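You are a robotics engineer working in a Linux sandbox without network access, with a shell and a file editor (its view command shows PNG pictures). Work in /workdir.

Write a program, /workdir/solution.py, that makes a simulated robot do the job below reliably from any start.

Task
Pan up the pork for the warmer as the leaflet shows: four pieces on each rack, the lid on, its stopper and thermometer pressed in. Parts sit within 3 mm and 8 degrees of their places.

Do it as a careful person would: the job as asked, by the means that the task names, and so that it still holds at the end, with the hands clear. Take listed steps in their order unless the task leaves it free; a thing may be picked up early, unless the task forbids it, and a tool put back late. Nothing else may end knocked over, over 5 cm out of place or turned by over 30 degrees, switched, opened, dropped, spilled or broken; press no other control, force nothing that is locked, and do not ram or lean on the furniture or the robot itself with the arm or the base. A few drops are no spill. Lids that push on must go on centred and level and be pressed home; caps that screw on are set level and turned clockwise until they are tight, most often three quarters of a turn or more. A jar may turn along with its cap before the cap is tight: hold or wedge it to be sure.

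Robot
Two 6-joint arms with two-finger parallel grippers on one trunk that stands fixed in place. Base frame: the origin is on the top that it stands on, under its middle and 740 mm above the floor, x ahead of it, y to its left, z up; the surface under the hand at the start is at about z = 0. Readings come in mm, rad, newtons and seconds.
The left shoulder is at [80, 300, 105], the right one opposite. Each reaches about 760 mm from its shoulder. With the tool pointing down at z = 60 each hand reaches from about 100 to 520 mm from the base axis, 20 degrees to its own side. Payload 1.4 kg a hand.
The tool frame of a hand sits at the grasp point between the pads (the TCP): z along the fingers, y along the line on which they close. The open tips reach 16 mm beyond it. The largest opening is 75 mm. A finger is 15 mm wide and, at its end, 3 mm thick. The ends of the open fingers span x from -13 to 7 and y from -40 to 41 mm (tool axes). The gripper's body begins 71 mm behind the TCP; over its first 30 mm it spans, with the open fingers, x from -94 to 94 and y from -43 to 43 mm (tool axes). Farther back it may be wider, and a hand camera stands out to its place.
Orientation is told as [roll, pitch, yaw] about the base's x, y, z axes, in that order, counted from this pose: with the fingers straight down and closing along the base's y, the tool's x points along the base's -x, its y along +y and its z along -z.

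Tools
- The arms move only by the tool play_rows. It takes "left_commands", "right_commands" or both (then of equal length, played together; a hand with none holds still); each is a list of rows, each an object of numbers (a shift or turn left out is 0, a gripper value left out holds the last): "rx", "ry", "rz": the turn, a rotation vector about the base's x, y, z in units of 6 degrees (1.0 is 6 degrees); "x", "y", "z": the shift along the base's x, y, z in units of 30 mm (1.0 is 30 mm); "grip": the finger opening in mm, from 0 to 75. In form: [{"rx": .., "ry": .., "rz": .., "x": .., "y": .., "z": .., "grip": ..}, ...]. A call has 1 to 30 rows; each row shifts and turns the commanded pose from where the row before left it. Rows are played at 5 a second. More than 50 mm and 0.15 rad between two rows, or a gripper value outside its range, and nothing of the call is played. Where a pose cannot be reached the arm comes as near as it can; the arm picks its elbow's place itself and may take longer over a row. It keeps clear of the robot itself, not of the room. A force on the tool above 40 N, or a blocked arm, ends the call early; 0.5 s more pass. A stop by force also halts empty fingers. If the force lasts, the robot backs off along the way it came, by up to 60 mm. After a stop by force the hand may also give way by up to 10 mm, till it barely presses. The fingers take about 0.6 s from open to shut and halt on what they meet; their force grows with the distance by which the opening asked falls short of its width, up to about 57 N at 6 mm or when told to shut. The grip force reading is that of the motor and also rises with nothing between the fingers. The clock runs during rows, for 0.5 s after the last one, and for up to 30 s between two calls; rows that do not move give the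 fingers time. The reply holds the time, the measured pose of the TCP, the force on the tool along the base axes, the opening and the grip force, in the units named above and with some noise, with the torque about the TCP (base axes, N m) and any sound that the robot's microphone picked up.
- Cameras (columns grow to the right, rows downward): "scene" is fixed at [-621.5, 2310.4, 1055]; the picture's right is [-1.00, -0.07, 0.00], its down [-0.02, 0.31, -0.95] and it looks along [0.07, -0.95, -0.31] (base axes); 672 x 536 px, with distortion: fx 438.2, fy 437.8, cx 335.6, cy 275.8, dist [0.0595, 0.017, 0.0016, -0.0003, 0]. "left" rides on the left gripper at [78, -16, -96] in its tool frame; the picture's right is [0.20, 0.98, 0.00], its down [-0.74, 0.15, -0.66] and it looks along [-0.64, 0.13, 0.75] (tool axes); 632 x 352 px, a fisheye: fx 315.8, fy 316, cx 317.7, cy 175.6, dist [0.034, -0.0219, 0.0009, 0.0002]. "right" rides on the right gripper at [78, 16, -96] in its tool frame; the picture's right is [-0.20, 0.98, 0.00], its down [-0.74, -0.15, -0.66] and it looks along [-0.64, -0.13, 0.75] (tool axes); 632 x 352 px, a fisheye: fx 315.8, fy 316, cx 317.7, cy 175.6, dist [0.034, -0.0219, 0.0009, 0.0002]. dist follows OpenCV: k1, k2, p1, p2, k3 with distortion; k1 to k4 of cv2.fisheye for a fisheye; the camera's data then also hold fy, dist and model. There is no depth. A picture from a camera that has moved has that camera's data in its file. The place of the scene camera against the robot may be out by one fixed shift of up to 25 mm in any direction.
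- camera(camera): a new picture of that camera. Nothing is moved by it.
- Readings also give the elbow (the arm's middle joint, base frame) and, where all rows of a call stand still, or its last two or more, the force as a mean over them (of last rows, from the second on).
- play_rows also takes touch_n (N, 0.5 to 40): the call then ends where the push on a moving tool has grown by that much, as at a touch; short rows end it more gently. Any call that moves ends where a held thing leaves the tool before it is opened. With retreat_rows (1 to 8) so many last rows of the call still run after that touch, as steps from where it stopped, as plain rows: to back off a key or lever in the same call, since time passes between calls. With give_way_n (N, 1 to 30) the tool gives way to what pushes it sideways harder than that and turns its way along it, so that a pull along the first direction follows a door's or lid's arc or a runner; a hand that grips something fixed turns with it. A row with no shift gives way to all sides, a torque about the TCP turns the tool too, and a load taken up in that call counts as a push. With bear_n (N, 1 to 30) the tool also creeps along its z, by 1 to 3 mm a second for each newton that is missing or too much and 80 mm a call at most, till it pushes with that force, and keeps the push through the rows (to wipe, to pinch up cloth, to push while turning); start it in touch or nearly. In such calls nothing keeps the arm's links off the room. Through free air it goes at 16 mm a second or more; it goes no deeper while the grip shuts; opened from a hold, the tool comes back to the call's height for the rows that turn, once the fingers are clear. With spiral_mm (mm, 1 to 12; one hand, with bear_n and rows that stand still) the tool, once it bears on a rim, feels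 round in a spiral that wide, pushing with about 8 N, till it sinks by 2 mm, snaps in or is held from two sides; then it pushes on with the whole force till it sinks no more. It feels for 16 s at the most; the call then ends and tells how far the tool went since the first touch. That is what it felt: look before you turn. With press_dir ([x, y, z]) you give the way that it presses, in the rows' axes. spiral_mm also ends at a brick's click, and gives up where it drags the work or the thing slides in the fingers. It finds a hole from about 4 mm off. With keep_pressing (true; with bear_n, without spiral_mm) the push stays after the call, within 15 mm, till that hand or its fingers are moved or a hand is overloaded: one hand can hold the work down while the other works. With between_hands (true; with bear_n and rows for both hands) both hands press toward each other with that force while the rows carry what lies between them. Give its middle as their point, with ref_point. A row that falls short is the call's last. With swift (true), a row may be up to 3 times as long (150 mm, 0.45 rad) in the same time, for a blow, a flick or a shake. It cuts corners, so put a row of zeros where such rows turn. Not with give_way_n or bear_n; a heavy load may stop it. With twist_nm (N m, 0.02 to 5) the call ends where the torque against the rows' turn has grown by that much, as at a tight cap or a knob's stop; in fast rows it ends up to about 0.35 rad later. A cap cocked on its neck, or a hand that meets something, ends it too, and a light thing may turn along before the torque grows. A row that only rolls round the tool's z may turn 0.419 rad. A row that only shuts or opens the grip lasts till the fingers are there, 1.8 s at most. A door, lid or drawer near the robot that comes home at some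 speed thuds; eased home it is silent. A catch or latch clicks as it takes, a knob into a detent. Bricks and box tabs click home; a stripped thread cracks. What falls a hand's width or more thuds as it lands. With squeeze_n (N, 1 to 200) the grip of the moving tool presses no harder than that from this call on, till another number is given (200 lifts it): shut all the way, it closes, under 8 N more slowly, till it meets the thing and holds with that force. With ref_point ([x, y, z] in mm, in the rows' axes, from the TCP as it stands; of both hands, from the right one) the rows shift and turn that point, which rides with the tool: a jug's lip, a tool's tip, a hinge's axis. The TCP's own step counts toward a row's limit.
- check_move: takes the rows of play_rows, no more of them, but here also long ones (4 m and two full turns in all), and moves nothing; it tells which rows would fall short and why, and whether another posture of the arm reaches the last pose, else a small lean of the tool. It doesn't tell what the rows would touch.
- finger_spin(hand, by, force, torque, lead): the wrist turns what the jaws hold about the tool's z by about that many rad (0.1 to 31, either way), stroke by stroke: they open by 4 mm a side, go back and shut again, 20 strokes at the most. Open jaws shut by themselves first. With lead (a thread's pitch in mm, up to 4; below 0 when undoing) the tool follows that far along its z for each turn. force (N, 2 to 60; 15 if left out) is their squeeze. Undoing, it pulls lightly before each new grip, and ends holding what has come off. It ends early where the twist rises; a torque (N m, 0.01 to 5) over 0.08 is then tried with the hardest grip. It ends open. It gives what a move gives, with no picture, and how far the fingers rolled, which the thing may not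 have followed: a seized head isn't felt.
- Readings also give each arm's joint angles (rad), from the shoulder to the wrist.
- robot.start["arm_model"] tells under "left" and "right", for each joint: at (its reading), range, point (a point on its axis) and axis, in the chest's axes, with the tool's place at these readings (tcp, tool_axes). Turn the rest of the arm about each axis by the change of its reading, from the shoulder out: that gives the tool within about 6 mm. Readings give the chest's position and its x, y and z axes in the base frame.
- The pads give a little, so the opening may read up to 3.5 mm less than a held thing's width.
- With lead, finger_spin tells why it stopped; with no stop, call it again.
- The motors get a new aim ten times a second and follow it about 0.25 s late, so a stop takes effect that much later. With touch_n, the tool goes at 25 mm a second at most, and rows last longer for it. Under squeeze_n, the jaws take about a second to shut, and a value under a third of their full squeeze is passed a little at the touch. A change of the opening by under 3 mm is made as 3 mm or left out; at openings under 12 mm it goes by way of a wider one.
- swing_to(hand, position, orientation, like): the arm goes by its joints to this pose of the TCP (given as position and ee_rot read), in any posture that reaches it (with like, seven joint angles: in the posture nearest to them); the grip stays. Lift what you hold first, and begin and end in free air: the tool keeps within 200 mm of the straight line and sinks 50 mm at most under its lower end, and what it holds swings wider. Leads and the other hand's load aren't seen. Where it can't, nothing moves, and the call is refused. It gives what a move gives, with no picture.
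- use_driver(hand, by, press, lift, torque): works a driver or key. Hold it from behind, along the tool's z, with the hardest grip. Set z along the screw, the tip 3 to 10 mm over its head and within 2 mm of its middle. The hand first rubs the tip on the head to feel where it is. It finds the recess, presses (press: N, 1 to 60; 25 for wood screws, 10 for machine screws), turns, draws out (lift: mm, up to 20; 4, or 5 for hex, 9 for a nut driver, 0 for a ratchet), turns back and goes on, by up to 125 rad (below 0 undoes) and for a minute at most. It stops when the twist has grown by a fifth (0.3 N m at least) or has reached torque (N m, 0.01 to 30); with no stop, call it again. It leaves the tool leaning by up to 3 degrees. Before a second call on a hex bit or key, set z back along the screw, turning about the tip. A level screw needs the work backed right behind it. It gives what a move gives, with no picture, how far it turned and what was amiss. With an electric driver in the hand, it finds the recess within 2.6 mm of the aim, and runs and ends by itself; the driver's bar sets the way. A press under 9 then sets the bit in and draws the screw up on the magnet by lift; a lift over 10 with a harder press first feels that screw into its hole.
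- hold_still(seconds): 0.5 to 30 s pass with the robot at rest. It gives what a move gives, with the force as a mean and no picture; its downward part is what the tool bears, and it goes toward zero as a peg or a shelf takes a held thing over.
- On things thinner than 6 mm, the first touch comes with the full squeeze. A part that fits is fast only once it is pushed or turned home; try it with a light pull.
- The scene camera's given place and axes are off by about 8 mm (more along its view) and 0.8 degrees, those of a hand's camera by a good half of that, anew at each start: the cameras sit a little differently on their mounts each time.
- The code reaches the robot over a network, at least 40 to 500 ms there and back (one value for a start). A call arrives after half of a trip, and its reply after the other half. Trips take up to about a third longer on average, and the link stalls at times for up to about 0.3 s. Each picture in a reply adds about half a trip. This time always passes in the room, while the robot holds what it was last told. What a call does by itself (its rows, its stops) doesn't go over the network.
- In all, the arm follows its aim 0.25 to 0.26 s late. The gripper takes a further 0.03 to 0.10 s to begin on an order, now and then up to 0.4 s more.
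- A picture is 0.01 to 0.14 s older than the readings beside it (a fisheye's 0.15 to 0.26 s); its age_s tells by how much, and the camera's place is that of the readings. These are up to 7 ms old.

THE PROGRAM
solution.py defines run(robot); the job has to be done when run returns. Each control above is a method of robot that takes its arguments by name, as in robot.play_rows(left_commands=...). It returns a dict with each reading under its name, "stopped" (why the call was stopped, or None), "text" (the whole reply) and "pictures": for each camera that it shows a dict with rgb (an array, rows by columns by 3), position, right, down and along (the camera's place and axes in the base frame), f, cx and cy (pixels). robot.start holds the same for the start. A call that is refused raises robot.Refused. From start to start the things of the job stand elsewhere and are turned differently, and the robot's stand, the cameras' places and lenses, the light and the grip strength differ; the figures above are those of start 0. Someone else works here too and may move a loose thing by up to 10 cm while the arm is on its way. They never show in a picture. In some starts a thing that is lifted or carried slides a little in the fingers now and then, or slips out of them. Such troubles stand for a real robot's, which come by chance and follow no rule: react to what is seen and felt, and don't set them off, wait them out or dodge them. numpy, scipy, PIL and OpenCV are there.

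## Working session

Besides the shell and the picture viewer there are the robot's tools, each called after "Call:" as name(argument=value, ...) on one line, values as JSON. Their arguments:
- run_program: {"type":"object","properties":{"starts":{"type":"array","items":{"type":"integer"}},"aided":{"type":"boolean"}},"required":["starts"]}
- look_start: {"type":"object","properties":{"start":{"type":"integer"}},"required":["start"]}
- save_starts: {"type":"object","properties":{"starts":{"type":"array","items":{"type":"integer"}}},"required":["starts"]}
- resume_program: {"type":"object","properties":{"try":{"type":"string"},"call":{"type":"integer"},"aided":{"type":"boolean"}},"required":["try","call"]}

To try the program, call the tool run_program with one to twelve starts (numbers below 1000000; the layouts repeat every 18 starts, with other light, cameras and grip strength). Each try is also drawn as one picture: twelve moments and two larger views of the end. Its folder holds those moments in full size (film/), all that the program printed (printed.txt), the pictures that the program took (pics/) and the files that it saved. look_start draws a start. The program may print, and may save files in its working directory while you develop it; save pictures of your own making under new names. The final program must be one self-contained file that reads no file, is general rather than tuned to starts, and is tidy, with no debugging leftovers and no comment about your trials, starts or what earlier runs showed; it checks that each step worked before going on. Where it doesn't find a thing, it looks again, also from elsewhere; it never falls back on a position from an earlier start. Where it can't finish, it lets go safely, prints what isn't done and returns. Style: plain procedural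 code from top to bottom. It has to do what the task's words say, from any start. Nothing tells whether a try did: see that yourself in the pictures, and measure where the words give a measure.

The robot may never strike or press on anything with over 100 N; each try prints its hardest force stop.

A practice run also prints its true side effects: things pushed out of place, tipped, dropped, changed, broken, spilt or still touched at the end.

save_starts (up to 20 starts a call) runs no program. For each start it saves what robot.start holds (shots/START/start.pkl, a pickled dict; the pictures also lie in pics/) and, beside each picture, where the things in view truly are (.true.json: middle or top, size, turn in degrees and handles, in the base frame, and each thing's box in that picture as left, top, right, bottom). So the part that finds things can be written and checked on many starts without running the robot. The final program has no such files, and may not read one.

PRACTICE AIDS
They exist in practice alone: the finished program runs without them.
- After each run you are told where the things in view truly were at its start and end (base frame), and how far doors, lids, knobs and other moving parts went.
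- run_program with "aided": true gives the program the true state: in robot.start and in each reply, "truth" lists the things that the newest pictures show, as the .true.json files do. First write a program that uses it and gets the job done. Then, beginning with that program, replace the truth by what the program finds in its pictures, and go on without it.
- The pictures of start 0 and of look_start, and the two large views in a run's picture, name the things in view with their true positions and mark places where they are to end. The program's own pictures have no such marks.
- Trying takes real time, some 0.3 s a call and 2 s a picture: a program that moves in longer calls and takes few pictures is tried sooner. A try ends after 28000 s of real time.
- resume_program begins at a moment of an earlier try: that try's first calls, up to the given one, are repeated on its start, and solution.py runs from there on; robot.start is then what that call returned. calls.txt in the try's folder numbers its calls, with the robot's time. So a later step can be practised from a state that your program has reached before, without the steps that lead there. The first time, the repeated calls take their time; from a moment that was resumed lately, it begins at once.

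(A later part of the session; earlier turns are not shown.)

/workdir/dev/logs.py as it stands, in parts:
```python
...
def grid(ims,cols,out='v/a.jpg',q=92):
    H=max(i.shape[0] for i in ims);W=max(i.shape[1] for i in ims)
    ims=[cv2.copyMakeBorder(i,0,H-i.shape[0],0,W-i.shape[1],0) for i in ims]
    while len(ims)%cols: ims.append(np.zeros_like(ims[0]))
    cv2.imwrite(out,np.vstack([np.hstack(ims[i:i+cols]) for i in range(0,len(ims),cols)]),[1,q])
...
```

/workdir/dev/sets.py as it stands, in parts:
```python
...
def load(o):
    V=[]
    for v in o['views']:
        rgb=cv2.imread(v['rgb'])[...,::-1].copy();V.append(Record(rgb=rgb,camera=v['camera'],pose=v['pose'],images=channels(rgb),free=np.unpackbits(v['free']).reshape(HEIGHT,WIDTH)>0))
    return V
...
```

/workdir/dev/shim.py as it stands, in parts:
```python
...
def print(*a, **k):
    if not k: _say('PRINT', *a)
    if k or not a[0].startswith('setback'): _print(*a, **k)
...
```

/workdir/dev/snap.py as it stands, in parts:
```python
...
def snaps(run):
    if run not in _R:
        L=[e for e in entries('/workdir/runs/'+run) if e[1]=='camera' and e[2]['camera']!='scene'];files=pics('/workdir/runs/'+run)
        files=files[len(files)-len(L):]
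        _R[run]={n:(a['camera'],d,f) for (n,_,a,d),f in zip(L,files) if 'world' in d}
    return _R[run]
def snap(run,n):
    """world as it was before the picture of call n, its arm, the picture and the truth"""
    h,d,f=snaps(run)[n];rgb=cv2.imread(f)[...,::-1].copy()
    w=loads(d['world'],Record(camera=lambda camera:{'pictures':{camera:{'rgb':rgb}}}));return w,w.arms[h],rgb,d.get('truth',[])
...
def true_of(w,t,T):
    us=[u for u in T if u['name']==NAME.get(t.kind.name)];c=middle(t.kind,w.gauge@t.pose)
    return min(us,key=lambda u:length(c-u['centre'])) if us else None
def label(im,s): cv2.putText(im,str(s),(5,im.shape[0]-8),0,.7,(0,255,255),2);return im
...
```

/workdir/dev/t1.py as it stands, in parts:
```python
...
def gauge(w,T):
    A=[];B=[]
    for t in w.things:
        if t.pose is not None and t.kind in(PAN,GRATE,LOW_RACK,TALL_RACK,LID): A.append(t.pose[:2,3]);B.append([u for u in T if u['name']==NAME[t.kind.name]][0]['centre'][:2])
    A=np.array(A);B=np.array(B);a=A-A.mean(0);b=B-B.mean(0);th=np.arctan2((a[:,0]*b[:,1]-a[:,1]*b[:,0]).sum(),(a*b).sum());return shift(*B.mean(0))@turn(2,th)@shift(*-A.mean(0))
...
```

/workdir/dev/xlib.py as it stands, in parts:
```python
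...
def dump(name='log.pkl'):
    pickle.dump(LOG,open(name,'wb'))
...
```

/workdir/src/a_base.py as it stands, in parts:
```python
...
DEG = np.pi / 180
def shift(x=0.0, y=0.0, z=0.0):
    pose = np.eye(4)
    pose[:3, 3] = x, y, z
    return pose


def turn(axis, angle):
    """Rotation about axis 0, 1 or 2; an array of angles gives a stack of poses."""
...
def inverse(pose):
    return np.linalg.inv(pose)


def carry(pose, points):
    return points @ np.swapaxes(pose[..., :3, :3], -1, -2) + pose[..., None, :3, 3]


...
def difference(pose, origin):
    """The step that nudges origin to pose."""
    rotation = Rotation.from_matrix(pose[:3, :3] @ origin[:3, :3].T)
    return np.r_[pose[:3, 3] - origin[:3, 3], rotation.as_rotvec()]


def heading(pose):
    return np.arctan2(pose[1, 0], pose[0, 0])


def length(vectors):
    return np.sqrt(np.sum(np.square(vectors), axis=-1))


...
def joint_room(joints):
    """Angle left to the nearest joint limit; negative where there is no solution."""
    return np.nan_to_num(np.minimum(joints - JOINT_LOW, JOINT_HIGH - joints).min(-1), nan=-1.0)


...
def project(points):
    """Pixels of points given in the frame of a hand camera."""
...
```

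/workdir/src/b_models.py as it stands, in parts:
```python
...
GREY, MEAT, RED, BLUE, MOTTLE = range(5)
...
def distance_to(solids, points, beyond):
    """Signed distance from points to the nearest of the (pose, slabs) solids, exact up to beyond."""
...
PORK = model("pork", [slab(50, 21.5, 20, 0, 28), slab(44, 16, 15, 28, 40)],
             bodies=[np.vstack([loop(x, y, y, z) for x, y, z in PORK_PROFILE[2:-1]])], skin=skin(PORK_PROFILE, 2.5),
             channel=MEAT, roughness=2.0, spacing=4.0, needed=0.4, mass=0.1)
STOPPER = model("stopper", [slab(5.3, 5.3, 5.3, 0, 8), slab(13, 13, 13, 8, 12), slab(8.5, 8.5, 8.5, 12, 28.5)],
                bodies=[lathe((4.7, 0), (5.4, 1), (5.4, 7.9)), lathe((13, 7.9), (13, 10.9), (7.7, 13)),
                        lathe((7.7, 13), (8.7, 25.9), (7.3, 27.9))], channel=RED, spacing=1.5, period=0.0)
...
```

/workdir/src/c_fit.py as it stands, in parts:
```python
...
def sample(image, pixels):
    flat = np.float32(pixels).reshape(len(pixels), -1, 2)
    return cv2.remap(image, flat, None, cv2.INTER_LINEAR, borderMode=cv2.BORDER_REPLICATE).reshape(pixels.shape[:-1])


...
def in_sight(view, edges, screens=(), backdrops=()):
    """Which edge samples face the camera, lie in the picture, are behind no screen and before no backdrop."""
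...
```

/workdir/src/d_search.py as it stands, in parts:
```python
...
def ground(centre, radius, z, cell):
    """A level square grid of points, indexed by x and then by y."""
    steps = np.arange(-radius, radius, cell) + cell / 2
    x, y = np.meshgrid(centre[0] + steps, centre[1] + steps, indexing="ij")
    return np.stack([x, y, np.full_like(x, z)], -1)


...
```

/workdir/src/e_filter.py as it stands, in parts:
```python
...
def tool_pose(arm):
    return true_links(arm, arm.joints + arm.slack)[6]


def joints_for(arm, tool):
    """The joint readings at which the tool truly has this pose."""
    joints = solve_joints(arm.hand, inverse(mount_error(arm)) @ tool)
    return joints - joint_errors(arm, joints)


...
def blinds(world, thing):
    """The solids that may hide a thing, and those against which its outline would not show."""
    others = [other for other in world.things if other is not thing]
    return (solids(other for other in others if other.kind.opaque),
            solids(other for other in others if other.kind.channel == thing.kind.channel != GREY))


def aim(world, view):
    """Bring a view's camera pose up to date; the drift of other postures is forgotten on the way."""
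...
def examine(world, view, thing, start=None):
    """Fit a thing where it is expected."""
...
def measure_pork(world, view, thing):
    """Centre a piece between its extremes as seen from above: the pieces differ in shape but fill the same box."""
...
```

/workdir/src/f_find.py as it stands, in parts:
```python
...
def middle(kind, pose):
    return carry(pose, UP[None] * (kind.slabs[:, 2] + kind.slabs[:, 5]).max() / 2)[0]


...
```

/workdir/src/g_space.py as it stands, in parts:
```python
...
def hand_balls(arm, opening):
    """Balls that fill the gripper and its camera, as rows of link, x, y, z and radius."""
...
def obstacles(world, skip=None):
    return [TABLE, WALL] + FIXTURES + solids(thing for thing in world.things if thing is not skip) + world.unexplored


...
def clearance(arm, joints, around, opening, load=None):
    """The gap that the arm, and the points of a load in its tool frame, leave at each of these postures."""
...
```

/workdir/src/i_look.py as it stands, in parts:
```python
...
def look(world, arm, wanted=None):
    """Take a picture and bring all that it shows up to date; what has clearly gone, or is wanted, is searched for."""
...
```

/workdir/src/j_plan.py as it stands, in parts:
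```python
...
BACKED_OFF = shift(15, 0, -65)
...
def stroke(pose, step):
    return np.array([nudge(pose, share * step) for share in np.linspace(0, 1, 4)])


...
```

```bash
cd /workdir; cat > dev/a2.py <<'E'
from snap import *
import glob,re,sys
np.set_printoptions(legacy='1.25',precision=1,suppress=True,linewidth=200)
ims=[]
for s,n,i in [(36,619,13),(40,465,8),(42,254,11),(48,810,8),(48,816,14),(52,740,7),(52,786,13)]:
    run=f'016_start{s}';w,arm,rgb,T=snap(run,n);t=w.things[i];u=true_of(w,t,T);b=t.pose
    v=look(w,arm,t);f=examine(w,v,t);aim(w,v)
    e=lambda:(turn(2,-heading(w.gauge@t.pose))[:3,:3]@(middle(PORK,w.gauge@t.pose)-u['centre']))
    g=ground((0,0),74,18,.4)[:,85:-85];px=project(carry(inverse(v.camera)@t.pose,g))
    im=cv2.remap(rgb[...,::-1].copy(),np.float32(px),None,1);im=(255*(im/255)**.7).astype(np.uint8)
    mk=sample(v.images[MEAT],px)>.5;cv2.drawContours(im,cv2.findContours(np.uint8(mk),1,1)[0],-1,(0,255,0),1)
    e0=e();c=(185-e0[0]/.4);cv2.line(im,(0,int(c-130)),(200,int(c-130)),(255,255,0));cv2.line(im,(0,int(c+130)),(200,int(c+130)),(255,255,0))
    measure_pork(w,v,t);print(s,n,'cam',(inverse(t.pose)@v.camera)[:3,3],'before',e0,'after',e(),u['size'],f.good,round(f.surprise));ims.append(label(im,s))
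grid(ims,7)
E
OMP_NUM_THREADS=1 python3 dev/a2.py
```

```text
36 619 cam [ -1.8   5.3 234. ] before [-3.8  1.9 -0.3] after [-3.8  1.5 -0.3] [101.0, 44.0, 40.0] True 1
40 465 cam [  0.5  -2.1 236.4] before [ 3.5  1.9 -0.3] after [ 2.7  0.4 -0.3] [101.0, 44.0, 40.0] True 1
42 254 cam [ -1.2   3.8 233. ] before [-1.6  0.8  0.1] after [-1.8  1.   0.1] [101.0, 44.0, 40.0] True 1
48 810 cam [  7.1   4.9 214.9] before [-5.4 -0.5 -0.1] after [-5.  -1.1 -0.1] [101.0, 44.0, 40.0] True 1
48 816 cam [  0.7   5.5 233.6] before [3.8 0.3 0.1] after [ 4.2 -0.1  0.1] [101.0, 44.0, 40.0] True 0
52 740 cam [  0.4   0.1 202.3] before [-3.6  0.8  0.4] after [-3.6  2.2  0.4] [101.0, 44.0, 40.0] True 0
52 786 cam [ -5.7   7.4 227.8] before [-3.9  1.2  0.4] after [-3.   1.6  0.4] [101.0, 44.0, 40.0] True 1
```

View /workdir/v/a.jpg

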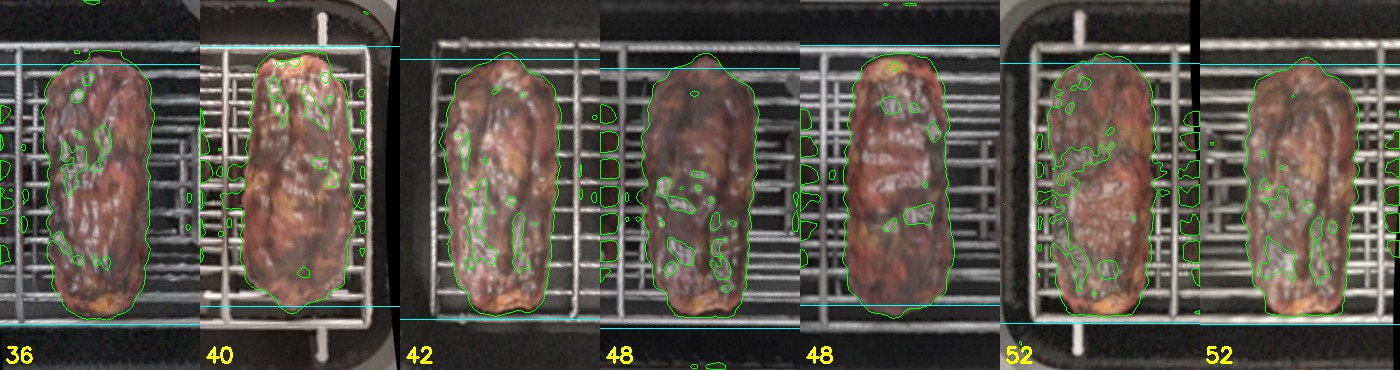

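```bash
cd /workdir; cat > dev/a3.py <<'E'
from snap import *
import glob,re,sys
np.set_printoptions(legacy='1.25',precision=1,suppress=True,linewidth=200)
out=[]
for p in sorted(glob.glob('/workdir/runs/016_*')):
    run=os.path.basename(p);L=open(p+'/dev.txt').read().split('\n')
    for l,m in zip(L,L[1:]):
        if 'MEASURE' in l and 'INSPECT pork' in m:
            n=int(l[1:].split()[0]);i=int(m.split()[4])
            w,arm,rgb,T=snap(run,n);t=w.things[i];u=true_of(w,t,T)
            if u is None or u['tilt']>3: continue
            v=look(w,arm,t);aim(w,v)
            P=inverse(w.gauge)@shift(*u['centre'][:2],u['centre'][2]-20)@turn(2,u['yaw']*DEG)
            g=ground((0,0),70,18,.5)[:,70:-70];px=project(carry(inverse(v.camera)@P,g))
            im=cv2.remap(rgb[...,::-1].copy(),np.float32(px),None,1)
            meat=sample(v.images[MEAT],px)>.5
            lab=cv2.connectedComponents(cv2.morphologyEx(np.uint8(meat),cv2.MORPH_OPEN,np.ones((5,5))))[1];mk=lab==np.bincount(lab[lab>0],minlength=2).argmax()
            out.append(dict(run=run,n=n,i=i,z=u['centre'][2]-20,cam=(inverse(P)@v.camera)[:3,3],im=im,mk=mk,g=g,u=u))
pickle.dump(out,open('/tmp/tops.pkl','wb'));print(len(out))
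E
OMP_NUM_THREADS=1 python3 dev/a3.py; cat > dev/a4.py <<'E'
from lib import *
np.set_printoptions(legacy='1.25',precision=2,suppress=True,linewidth=200)
O=pickle.load(open('/tmp/tops.pkl','rb'));R=[]
for o in O:
    s=o['g'][o['mk']][:,:2];R.append([o['z'],o['cam'][2],o['cam'][0],s[:,0].min(),s[:,0].max(),(s[:,0].min()+s[:,0].max())/2,s[:,0].mean(),s[:,1].min(),s[:,1].max(),s[:,1].mean()])
R=np.array(R);print('z camz camx xmin xmax mid cx ymin ymax cy')
for lo,hi in((-3,3),(10,15),(16,20),(60,70)):
    k=(R[:,0]>lo)&(R[:,0]<hi);print(k.sum(),R[k].mean(0),R[k].std(0))
ims=[]
for o,r in zip(O,R):
    if o['run'][-2:] in('48','52') and o['z']>10:
        im=(255*(o['im']/255)**.7).astype(np.uint8);cv2.line(im,(0,39),(200,39),(255,255,0));cv2.line(im,(0,241),(200,241),(255,255,0));cv2.putText(im,f"{o['run'][-2:]}:{o['i']} z{o['z']:.0f}",(2,14),0,.5,(0,255,255),1);ims.append((o['run'],o['i'],im))
grid([i[2] for i in sorted(ims,key=lambda i:i[:2])],13)
E
OMP_NUM_THREADS=1 python3 dev/a4.py
```

```text
280
z camz camx xmin xmax mid cx ymin ymax cy
61 [  0.   237.3   -1.01 -51.76  50.68  -0.54  -2.01 -21.75  22.16   0.39] [ 0.   15.66  4.4   1.7   1.4   1.5   1.59  1.26  1.54  1.29]
49 [ 13.   239.63  -0.35 -52.45  52.43  -0.01  -1.27 -23.26  22.83  -0.15] [ 0.   13.02  4.47  1.42  1.41  1.34  1.35  1.18  1.42  1.1 ]
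114 [ 18.   239.25   0.32 -51.82  51.02  -0.4   -1.87 -22.38  22.27   0.08] [ 0.   16.75  5.7   1.64  1.33  1.41  1.57  1.38  1.46  1.35]
56 [ 65.   236.57  -0.79 -53.2   52.04  -0.58  -1.99 -23.34  24.12   0.35] [ 0.   15.32  5.02  2.02  1.91  1.88  1.71  1.94  2.23  1.2 ]
```

View /workdir/v/a.jpg

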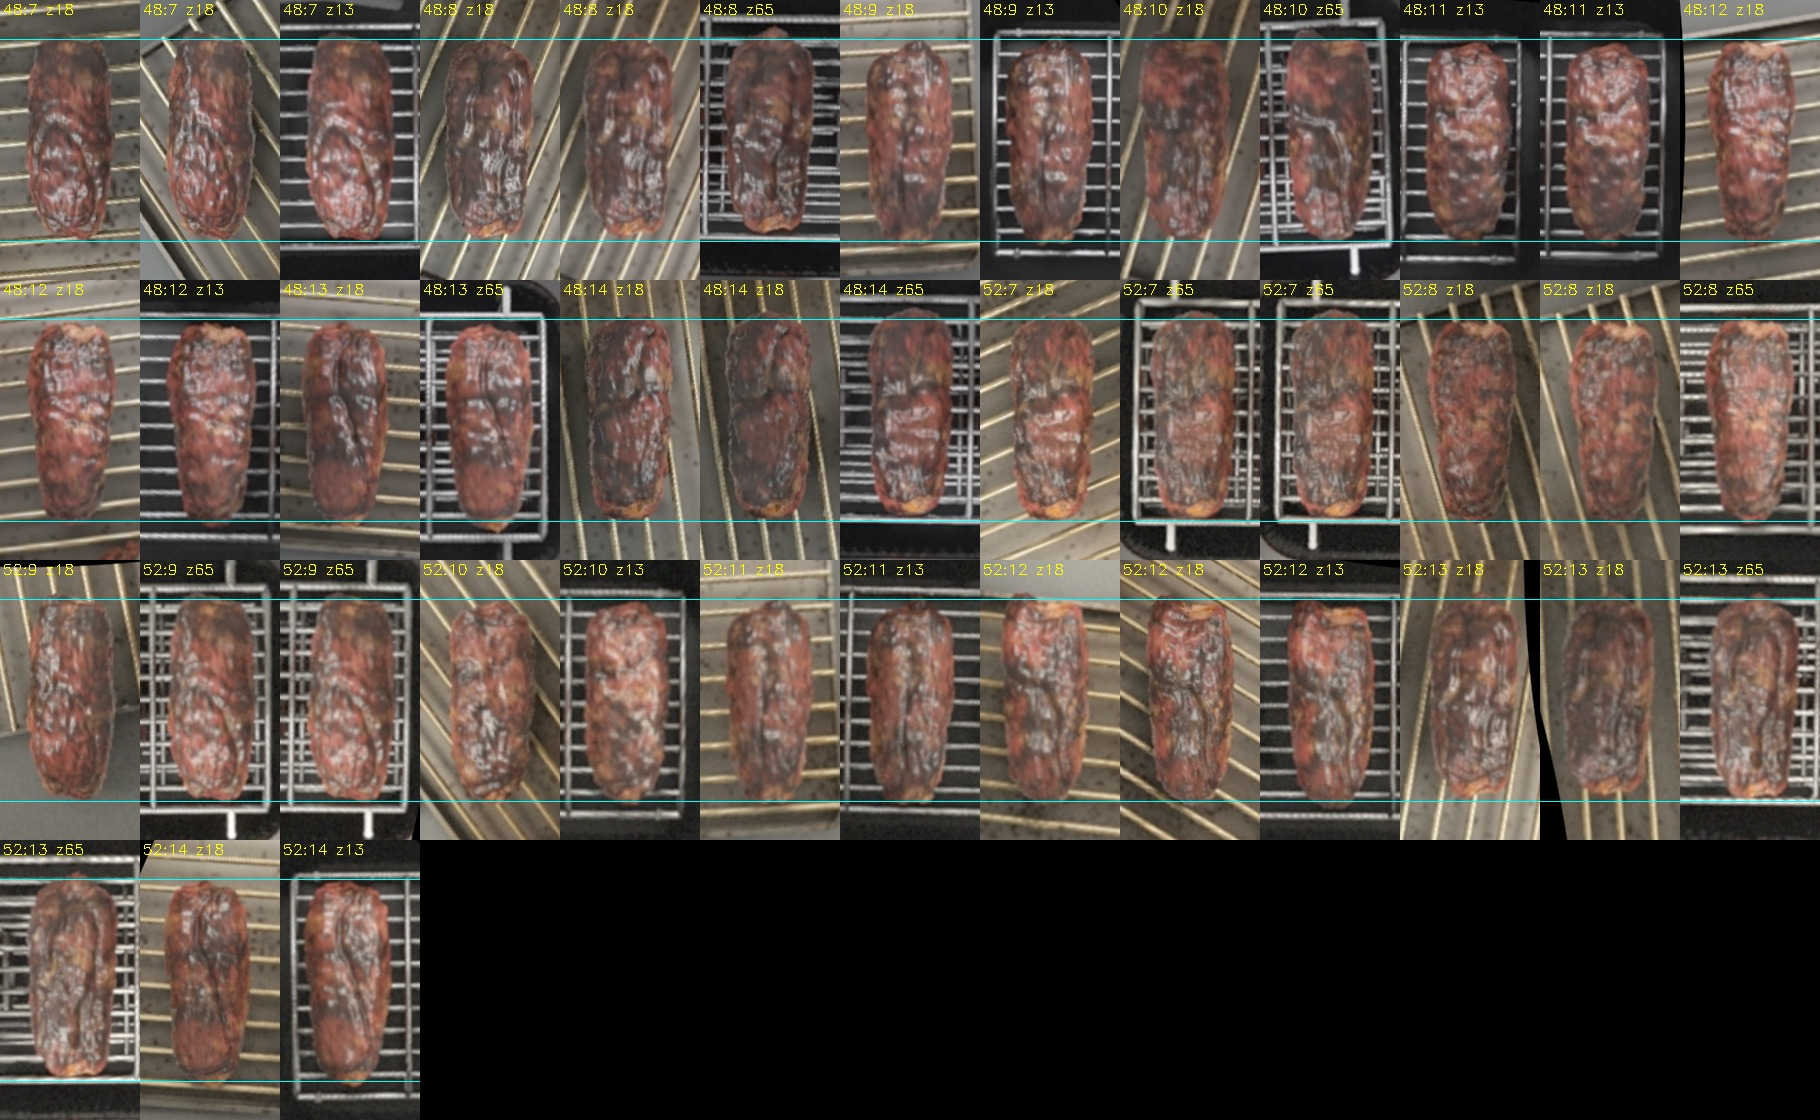

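```bash
cd /workdir; cat > dev/a5.py <<'E'
# all views of resting pieces, with true frames
from snap import *
import glob,re,sys,json
out=[]
for p in sorted(glob.glob('/workdir/runs/016_*')):
    run=os.path.basename(p);L=open(p+'/dev.txt').read()
    # identity = index in the program's list; shape class is found later
    for n in snaps(run):
        w,arm,rgb,T=snap(run,n)
        if not any(t.kind is PORK for t in w.things): continue
        cam=tool_pose(arm)@arm.camera;c=[]
        for i,t in enumerate(w.things):
            if t.kind is not PORK or t.pose is None or t is arm.held or t.covered: continue
            u=true_of(w,t,T)
            if u is None or u['tilt']>3: continue
            P=inverse(w.gauge)@shift(*u['centre'][:2],u['centre'][2]-20)@turn(2,u['yaw']*DEG);e=(inverse(P)@cam)[:3,3]
            if length(P[:3,3]-t.pose[:3,3])<8 and 110<e[2]<330 and abs(e[0])<130 and abs(e[1])<90: c.append((i,t,P,u))
        if not c: continue
        v=look(w,arm);aim(w,v)
        for i,t,P,u in c:
            g=ground((0,0),70,18,.5)[:,70:-70];px=project(carry(inverse(v.camera)@P,g))
            vis=[in_sight(v,np.c_[carry(P,np.array([[s*x,y,18] for x in(44,52,60) for y in(-14,0,14)],float)),np.tile(np.r_[P[:3,1],np.zeros(9)[:8]],(9,1))],blinds(w,t)[0]).all() for s in(-1,1)]
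            if not any(vis): continue
            meat=sample(v.images[MEAT],px)>.5
            lab=cv2.connectedComponents(cv2.morphologyEx(np.uint8(meat),cv2.MORPH_OPEN,np.ones((5,5))))[1];mk=lab==np.bincount(lab[lab>0],minlength=2).argmax()
            if mk.sum()<3000: continue
            s=g[mk][:,:2];out.append(dict(run=run,n=n,i=i,z=u['centre'][2]-20,cam=(inverse(P)@v.camera)[:3,3],vis=vis,lo=s.min(0),hi=s.max(0),c=s.mean(0),mot=sample(v.images[MOTTLE],px)[::2,::2].astype(np.float16)))
pickle.dump(out,open('/tmp/ends.pkl','wb'));print(len(out))
E
time OMP_NUM_THREADS=1 python3 dev/a5.py; cat > dev/a6.py <<'E'
from lib import *
np.set_printoptions(legacy='1.25',precision=1,suppress=True,linewidth=200)
O=pickle.load(open('/tmp/ends.pkl','rb'))
top=[o for o in O if np.abs(o['cam'][:2]).max()<20 and all(o['vis'])]
ref={o['i']:o for o in top if o['run'].endswith('37') and o['z']<30}
cls={}
for o in top:
    sc={k:cv2.matchTemplate(np.float32(o['mot']),np.float32(r['mot'][28:-28,20:-20]),cv2.TM_CCOEFF_NORMED).max() for k,r in ref.items()}
    cls.setdefault((o['run'],o['i']),[]).append([sc[k] for k in sorted(ref)])
cls={k:int(np.argmax(np.max(v,0))) for k,v in cls.items()}
print([sorted(c for k,c in cls.items() if k[0]==r) for r in sorted({k[0] for k in cls})][:4])
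pickle.dump(cls,open('/tmp/cls.pkl','wb'))
for c in range(len(ref)):
    T=[o for o in top if cls[o['run'],o['i']]==c];m=np.array([[(o['lo'][0]+o['hi'][0])/2,o['c'][0],(o['lo'][1]+o['hi'][1])/2,o['c'][1]] for o in T])
    line=f'{c} n{len(T)} mid,cx,midy,cy {m.mean(0)} sd {m.std(0)} |'
    for e,s in((0,-1),(1,1)):
        A=np.array([[s*o['cam'][0],o['cam'][2],s*(o['hi'] if e else o['lo'])[0]] for o in O if o['vis'][e] and cls.get((o['run'],o['i']))==c]);sl=(A[:,2]-A[:,0])/(A[:,1]-18)
        line+=' end%+d:'%s+' '.join('%.1f(%d)'%(np.median(A[k,2]),k.sum()) if k.any() else '-' for k in[(sl>a)&(sl<b) for a,b in((-.5,-.15),(-.15,.1),(.1,.3),(.3,.7))])
    print(line)
E
OMP_NUM_THREADS=1 python3 dev/a6.py
```

```text
787
[[0, 1, 2, 3, 4, 5, 6, 7], [0, 1, 2, 3, 4, 5, 6, 7], [0, 1, 2, 3, 4, 5, 6, 7], [0, 1, 2, 3, 4, 5, 6, 7]]
0 n32 mid,cx,midy,cy [-0.8 -0.5 -0.2  0.1] sd [1.  1.6 1.2 1. ] | end-1:54.8(7) - 53.2(34) 55.2(12) end+1:55.8(17) 53.0(4) 51.2(43) -
1 n28 mid,cx,midy,cy [ 0.9 -1.5 -0.7 -0.6] sd [1.1 1.2 1.  0.9] | end-1:53.8(12) - 51.0(34) 51.5(2) end+1:53.2(4) - 52.8(37) 18.5(2)
2 n27 mid,cx,midy,cy [ 0.3 -0.7 -0.1 -0.1] sd [0.9 1.1 1.4 1.3] | end-1:54.2(9) - 51.8(32) 51.2(3) end+1:55.8(4) 52.8(3) 51.2(31) 53.2(1)
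3 n39 mid,cx,midy,cy [-1.6 -2.4  0.9  0.8] sd [1.1 1.6 1.  1. ] | end-1:52.5(24) - 53.2(44) 53.2(3) end+1:57.2(25) 54.0(2) 49.8(46) 50.8(3)
4 n35 mid,cx,midy,cy [ 0.2 -2.  -0.7 -0.8] sd [1.2 1.5 1.  1. ] | end-1:54.8(20) 22.2(2) 51.2(41) 50.2(5) end+1:55.8(15) 52.2(5) 51.2(43) 49.8(1)
5 n37 mid,cx,midy,cy [ 1.  -2.1  0.8  0.9] sd [1.3 1.3 1.  1. ] | end-1:55.2(24) 30.5(2) 51.0(46) - end+1:55.2(7) 29.0(4) 52.8(41) 34.8(4)
6 n41 mid,cx,midy,cy [-1.7 -2.2  0.5  1.1] sd [1.4 1.6 1.3 1.2] | end-1:54.2(12) - 53.8(48) 57.0(6) end+1:56.8(19) - 50.2(46) 49.8(1)
7 n28 mid,cx,midy,cy [-0.8 -2.4 -0.4 -0.6] sd [1.1 1.1 1.6 1. ] | end-1:55.0(6) - 52.8(35) - end+1:54.8(13) -1.8(1) 51.5(36) 56.2(1)
real	1m53.605s
user	1m49.925s
sys	0m2.325s
```

```bash
cd /workdir; cat > dev/a7.py <<'E'
from lib import *
np.set_printoptions(legacy='1.25',precision=1,suppress=True,linewidth=200)
O=pickle.load(open('/tmp/ends.pkl','rb'));cls=pickle.load(open('/tmp/cls.pkl','rb'))
top=[o for o in O if np.abs(o['cam'][:2]).max()<20 and all(o['vis'])]
for c in range(8):
    print(c,*[f"z{z}: {np.sort([(o['lo'][0]+o['hi'][0])/2 for o in top if cls[o['run'],o['i']]==c and o['z']==z])}" for z in(13,65)])
for z in(0,13,18,65):
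    T=[o for o in top if o['z']==z];m=np.array([(o['lo'][0]+o['hi'][0])/2 for o in T]);k=np.array([cls[o['run'],o['i']] for o in T]);b=np.array([-.8,.9,.3,-1.6,.2,1,-1.7,-.8])[k]
    print(z,len(T),'gain %.2f'%(m@b/(b@b)),'resid %.2f'%(m-b).std(),'len %.1f'%np.mean([o['hi'][0]-o['lo'][0] for o in T]))
E
OMP_NUM_THREADS=1 python3 dev/a7.py; grep -h "INSPECT tall.*TRUE" runs/016_*/dev.txt | sed 's/.*=>//' | cut -c1-100
```

```text
0 z13: [-2.8 -1.2 -0.8 -0.8 -0.5 -0.2] z65: [-2.  -2.  -0.5 -0.2  0.   1.8]
1 z13: [-0.2  0.   0.8  1.   1.   1.5  1.8  2.2] z65: [0.2 1.8 2.2 3. ]
2 z13: [-1.2 -0.2  0.2  0.2  0.2  0.2  0.8  2. ] z65: [-1.2  0.2  1.   1.5]
3 z13: [-2.5 -2.2 -2.  -1.8 -0.5] z65: [-5.  -3.  -2.5 -2.5 -1.2 -0.5  0.5]
4 z13: [-1.2 -1.  -0.8  1.   1.   1.   1.5  1.5  1.5  1.8] z65: [-1.  -0.8 -0.5  0.   0.2]
5 z13: [-1.2  0.   0.5  0.8  2.2] z65: [-0.8 -0.5  0.2  1.   2.   2.2  3.   3.8]
6 z13: [-3.  -1.5] z65: [-4.  -4.  -3.5 -3.  -2.8 -2.2 -2.  -1.8 -1.2 -0.8 -0.5  0.5  0.8]
7 z13: [-0.2  0.   0.5  1.5] z65: [-2.5 -2.  -1.8 -1.8 -0.8 -0.8 -0.5 -0.2]
0 60 gain 0.79 resid 1.32 len 102.5
13 48 gain 0.99 resid 1.01 len 104.9
18 104 gain 0.97 resid 0.96 len 102.8
65 55 gain 1.21 resid 1.37 len 105.2
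 err [-1.6 -2.2 -1.3] yaw -0.2 tilt 0/0 [1.6 0.7 0.5] TRUE off [0. 0.] z [4.0, 97.0] yaw 0 tilt 0
 err [-0.5 -0.4 -0.9] yaw -0.1 tilt 0/0 [0.1 0.6 0.2] TRUE off [0. 0.] z [4.0, 97.0] yaw -0 tilt 0
 err [ 1.2 -0.2 -1. ] yaw 0.0 tilt 0/0 [0.1 0.5 0.2] TRUE off [ 0. -1.] z [4.0, 97.0] yaw -0 tilt 0
 err [-0.5 -0.7 -0.7] yaw -0.2 tilt 0/0 [0.4 0.5 0.4] TRUE off [-0. -1.] z [4.0, 97.0] yaw -0 tilt 0
 err [-0.7  0.3 -0.7] yaw 0.3 tilt 0/0 [0.7 0.6 0.3] TRUE off [-1.2 -0.8] z [4.0, 97.0] yaw -1 tilt 
 err [-0.2 -0.3 -1.2] yaw 0.5 tilt 0/0 [0.3 0.7 0.4] TRUE off [ 0. -1.] z [4.0, 97.0] yaw -1 tilt 0
 err [ 0.8 -0.4 -0.9] yaw -0.4 tilt 0/0 [1.7 0.5 0.5] TRUE off [-1.  0.] z [4.0, 97.0] yaw -0 tilt 0
 err [-0.  -0.3 -0.8] yaw 0.7 tilt 0/0 [0.7 0.6 0.3] TRUE off [0.1 1. ] z [4.0, 97.0] yaw -1 tilt 0
 err [ 0.4 -1.3 -0.6] yaw -0.7 tilt 0/0 [0.7 0.4 0.3] TRUE off [0. 0.] z [4.0, 97.0] yaw 1 tilt 0
 err [-0.4 -0.4 -0.4] yaw 0.3 tilt 0/0 [0.5 0.3 0.1] TRUE off [0. 0.] z [4.0, 97.0] yaw -0 tilt 0
 err [-0.9 -0.3 -0.6] yaw 0.4 tilt 0/0 [0.7 0.3 0.2] TRUE off [-0. -1.] z [4.0, 97.0] yaw -1 tilt 0
```

```bash
cd /workdir; cat > dev/a8.py <<'E'
from lib import *
from itertools import combinations
np.set_printoptions(legacy='1.25',precision=2,suppress=True,linewidth=200)
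O=pickle.load(open('/tmp/tops.pkl','rb'));cls=pickle.load(open('/tmp/cls.pkl','rb'))
O=[o for o in O if np.abs(o['cam'][:2]).max()<20 and (o['run'],o['i']) in cls]
F=[];LV=(1,8,14,20,26,32)
for o in O:
    m=np.uint8(o['mk']);hull=cv2.convexHull(cv2.findNonZero(m));cv2.fillConvexPoly(m,hull,1)
    x=o['g'][:,0,0];w=m.sum(1)*.5
    F.append([(x[w>=l].min()+x[w>=l].max())/2 for l in LV]+[w@x/w.sum()])
F=np.array(F);k=np.array([cls[o['run'],o['i']] for o in O]);z=np.array([o['z'] for o in O])
M=np.array([F[k==c].mean(0) for c in range(8)]);print(M.T);print('rms',np.sqrt((F**2).mean(0)),'within',(F-M[k]).std(0))
for r in(2,3):
  res=[]
  for c in combinations(range(7),r):
    A=F[:,c[1:]]-F[:,c[:1]];b=np.linalg.lstsq(A,-F[:,c[0]],rcond=None)[0];e=F[:,c[0]]+A@b;res.append((e.std()**2+e.mean()**2,c,b,np.array([e[k==j].mean() for j in range(8)]),np.sqrt((e[z==65]**2).mean())))
  for x in sorted(res,key=lambda x:x[0])[:3]: print(round(x[0]**.5,2),*x[1:])
E
OMP_NUM_THREADS=1 python3 dev/a8.py
```

```text
[[-0.78  0.89  0.27 -1.56  0.19  1.03 -1.67 -0.93]
 [-0.81  0.79  0.69 -1.2   0.15  0.84 -1.55 -0.75]
 [-0.88  0.55  1.39 -0.7  -0.06  0.32 -1.4  -0.81]
 [-0.84 -0.17  1.97 -0.19 -0.52 -0.62 -1.29 -1.2 ]
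 [-1.27 -1.58  1.35 -0.03 -1.42 -1.83 -1.51 -2.33]
 [-2.39 -3.27 -0.73 -0.92 -2.39 -4.45 -2.42 -3.98]
 [-1.31 -1.65 -0.19 -1.62 -1.45 -2.2  -2.36 -2.71]]
rms [1.59 1.48 1.41 1.49 1.89 3.11 2.18] within [1.15 1.12 1.1  1.1  1.12 1.27 1.14]
1.4 (1, 3) [0.48] [-0.83  0.33  1.31 -0.71 -0.17  0.14 -1.42 -0.97] 1.609220998955198
1.41 (2, 3) [0.19] [-0.87  0.42  1.5  -0.61 -0.15  0.15 -1.38 -0.88] 1.5811025635777936
1.41 (2, 4) [0.07] [-0.9   0.4   1.39 -0.65 -0.16  0.17 -1.41 -0.92] 1.594888624331933
1.36 (1, 4, 6) [ 0.65 -0.45] [-0.88  0.36  1.52 -0.25 -0.14  0.48 -1.16 -0.88] 1.5518210447448066
1.37 (0, 4, 6) [ 0.84 -0.6 ] [-0.87  0.32  1.45 -0.24 -0.19  0.55 -1.12 -1.04] 1.553946242431177
1.38 (1, 4, 5) [ 0.67 -0.27] [-0.7   0.28  1.51 -0.49 -0.23  0.45 -1.3  -0.95] 1.5673531451478087
```

```bash
cd /workdir; cat > dev/a9.py <<'E'
from a1 import *
w,arm,rgb,T=snap('016_start48',848);t=w.things[15];a=w.arms['right'];f=STOPPER.families[0]
for o in w.things[5:]:
    if o.kind is not PORK: print(o.kind.name,o.pose[:3,3],round(heading(o.pose)/DEG))
tools=t.pose@STOPPER.turns[:,None]@f.poses;around=obstacles(w,t);balls=hand_balls(a,f.opening)
print((distance_to([(shift(),STOPPER.slabs)],carry(f.poses,balls[:,1:4]),20)-balls[:,4]).min(1))
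for i,j in np.ndindex(tools.shape[:2]):
    S=tools[i,j]@stroke(shift(),difference(BACKED_OFF,shift()));J=joints_for(a,S)
    if joint_room(J).min()>.05:
        g=clearance(a,J,around,31)
        if g.min()>-1: print(i,j,tools[i,j][:3,2],g,joint_room(J).min().round(2),joint_room(joints_for(a,shift(z=45)@tools[i,j])).round(2))
E
OMP_NUM_THREADS=1 python3 dev/a9.py
```

```text
holder [540.79 -39.73  -0.11] 90
leaflet [650.5  638.89   0.12] -95
stopper [581.31  15.28   1.06] 0
thermometer [619.82 -78.     1.33] 0
[3. 3. 3. 3. 3. 3. 3. 3. 3. 3. 3. 3. 3. 3. 3. 3. 3. 3. 3. 3. 3. 3. 3. 3. 3. 3. 3. 3. 3.]
1 3 [ 0.7   0.12 -0.71] [ 0.99 -0.75  9.12 20.77] 0.66 0.51
1 4 [ 0.65  0.11 -0.76] [ 5.02 -0.15 11.72 21.  ] 0.49 0.28
1 5 [ 0.59  0.1  -0.8 ] [ 6.22  0.92 14.18 21.  ] 0.24 -1.0
2 3 [ 0.66  0.23 -0.71] [ 1.13  1.12  8.87 20.74] 0.73 0.59
2 4 [ 0.62  0.22 -0.76] [ 5.37  2.72 11.47 21.  ] 0.56 0.38
2 5 [ 0.57  0.2  -0.8 ] [ 6.01  3.09 13.93 21.  ] 0.34 -0.02
3 5 [ 0.52  0.29 -0.8 ] [ 3.1  -0.43 13.97 21.  ] 0.37 0.07
4 5 [ 0.46  0.37 -0.8 ] [-0.12 -0.42 14.02 21.  ] 0.35 0.02
```

```bash
cd /workdir; grep -h "PRESS" runs/016_*/dev.txt | cut -d' ' -f3- | sort -k7 | cut -c1-70; cat dev/r.py | head -20; OMP_NUM_THREADS=1 python3 dev/r.py 016_start44 717 720;  OMP_NUM_THREADS=1 python3 dev/r.py 016_start44 729 731; grep -h "held" runs/016_*/dev.txt | grep -v TEXT | awk '{print $4}' | sort | uniq -c
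```

```text
PRESS True calls 4 from z 118.9 moved [-0.8 -0.6 -7.4]
PRESS True calls 4 from z 119.0 moved [-0.9  0.1 -7.4]
PRESS True calls 4 from z 119.3 moved [ 0.1 -0.3 -7.3]
PRESS True calls 4 from z 119.3 moved [ 0.2  0.3 -7.4]
PRESS True calls 4 from z 120.6 moved [-0.8 -0.6 -9.6]
PRESS True calls 4 from z 122.1 moved [ 0.4 -0.2 -8.5]
PRESS True calls 5 from z 123.8 moved [ -0.3  -1.1 -14.3]
PRESS True calls 6 from z 124.1 moved [ -1.3   2.2 -13.5]
PRESS True calls 5 from z 126.3 moved [ 0.1 -0.8 -1.2]
PRESS True calls 5 from z 126.6 moved [ 0.9 -0.1 -1.8]
PRESS True calls 6 from z 127.6 moved [-0.1  0.5 -2.4]
PRESS True calls 5 from z 127.9 moved [-2.3  0.8 -3.2]
PRESS True calls 6 from z 128.9 moved [-0.5  0.6 -3.5]
PRESS True calls 6 from z 129.7 moved [-0.4  0.2 -5.5]
PRESS True calls 6 from z 130.1 moved [-1.2 -0.9 -4.9]
PRESS False calls 5 from z 130.7 moved [ 0.7 -0.6 -0.7]
PRESS True calls 6 from z 131.4 moved [-0.7 -0.5 -6.3]
PRESS True calls 5 from z 131.6 moved [-1.6  0.  -6.9]
PRESS False calls 7 from z 134.5 moved [1.5 6.5 2.5]
import sys; sys.path.insert(0,'dev')
from logs import *
L=entries('runs/'+sys.argv[1]); a,b=int(sys.argv[2]),int(sys.argv[3])
for n,name,args,d in L:
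    if a<=n<=b:
        h='left' if 'left_commands' in args or args.get('camera')=='left' else 'right'
        rows=args.get(h+'_commands',[])
        tot=np.sum([[r.get(k,0) for k in 'xyz'] for r in rows],0)*30 if rows else ''
        print(n,name,h,len(rows),tot,{k:v for k,v in args.items() if 'commands' not in k},d.get(h+'_position',''),d.get(h+'_wrist_force',''),d.get(h+'_grip_width',''),d.get(h+'_grip_force',''), d.get(h+'_joint angles','') if len(sys.argv)>4 else '')
        t=[l for l in d.get('text','').split('\n') if not l.startswith(('left_','right_','chest','clock','left joints','right joints')) and l.strip()]
        if t and name!='camera': print('    ',t)
717 play_rows right 3 [ 0.22 -1.14 -5.74] {} [293.0, 175.9, 175.7] [1.4, 2.5, 2.2] 40.2 56.2 
718 play_rows right 3 [ 0.09 -1.39  4.77] {} [292.1, 174.5, 179.8] [-0.5, -0.2, -0.9] 40.2 56.0 
719 play_rows right 7 [  0.74   0.42 -23.71] {} [292.6, 175.3, 169.9] [-0.4, 0.5, 2.4] 40.2 54.8 
720 hold_still right 0  {'seconds': 0.5} [292.6, 175.3, 169.9] [-0.4, 0.8, 2.8] 40.2 55.5 
729 play_rows right 3 [ 1.73 -2.43  2.25] {} [292.5, 174.1, 181.3] [0.8, 1.3, -0.4] 40.2 55.3 
730 play_rows right 3 [ 1.57 -1.01 -0.41] {} [293.7, 173.3, 181.6] [0.0, 1.0, 0.0] 40.2 55.8 
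731 play_rows right 7 [  0.06   0.05 -24.57] {} [294.0, 172.6, 170.0] [0.3, 0.4, 3.5] 40.2 55.0 
     20 False
    116 True
      2 setback:
```

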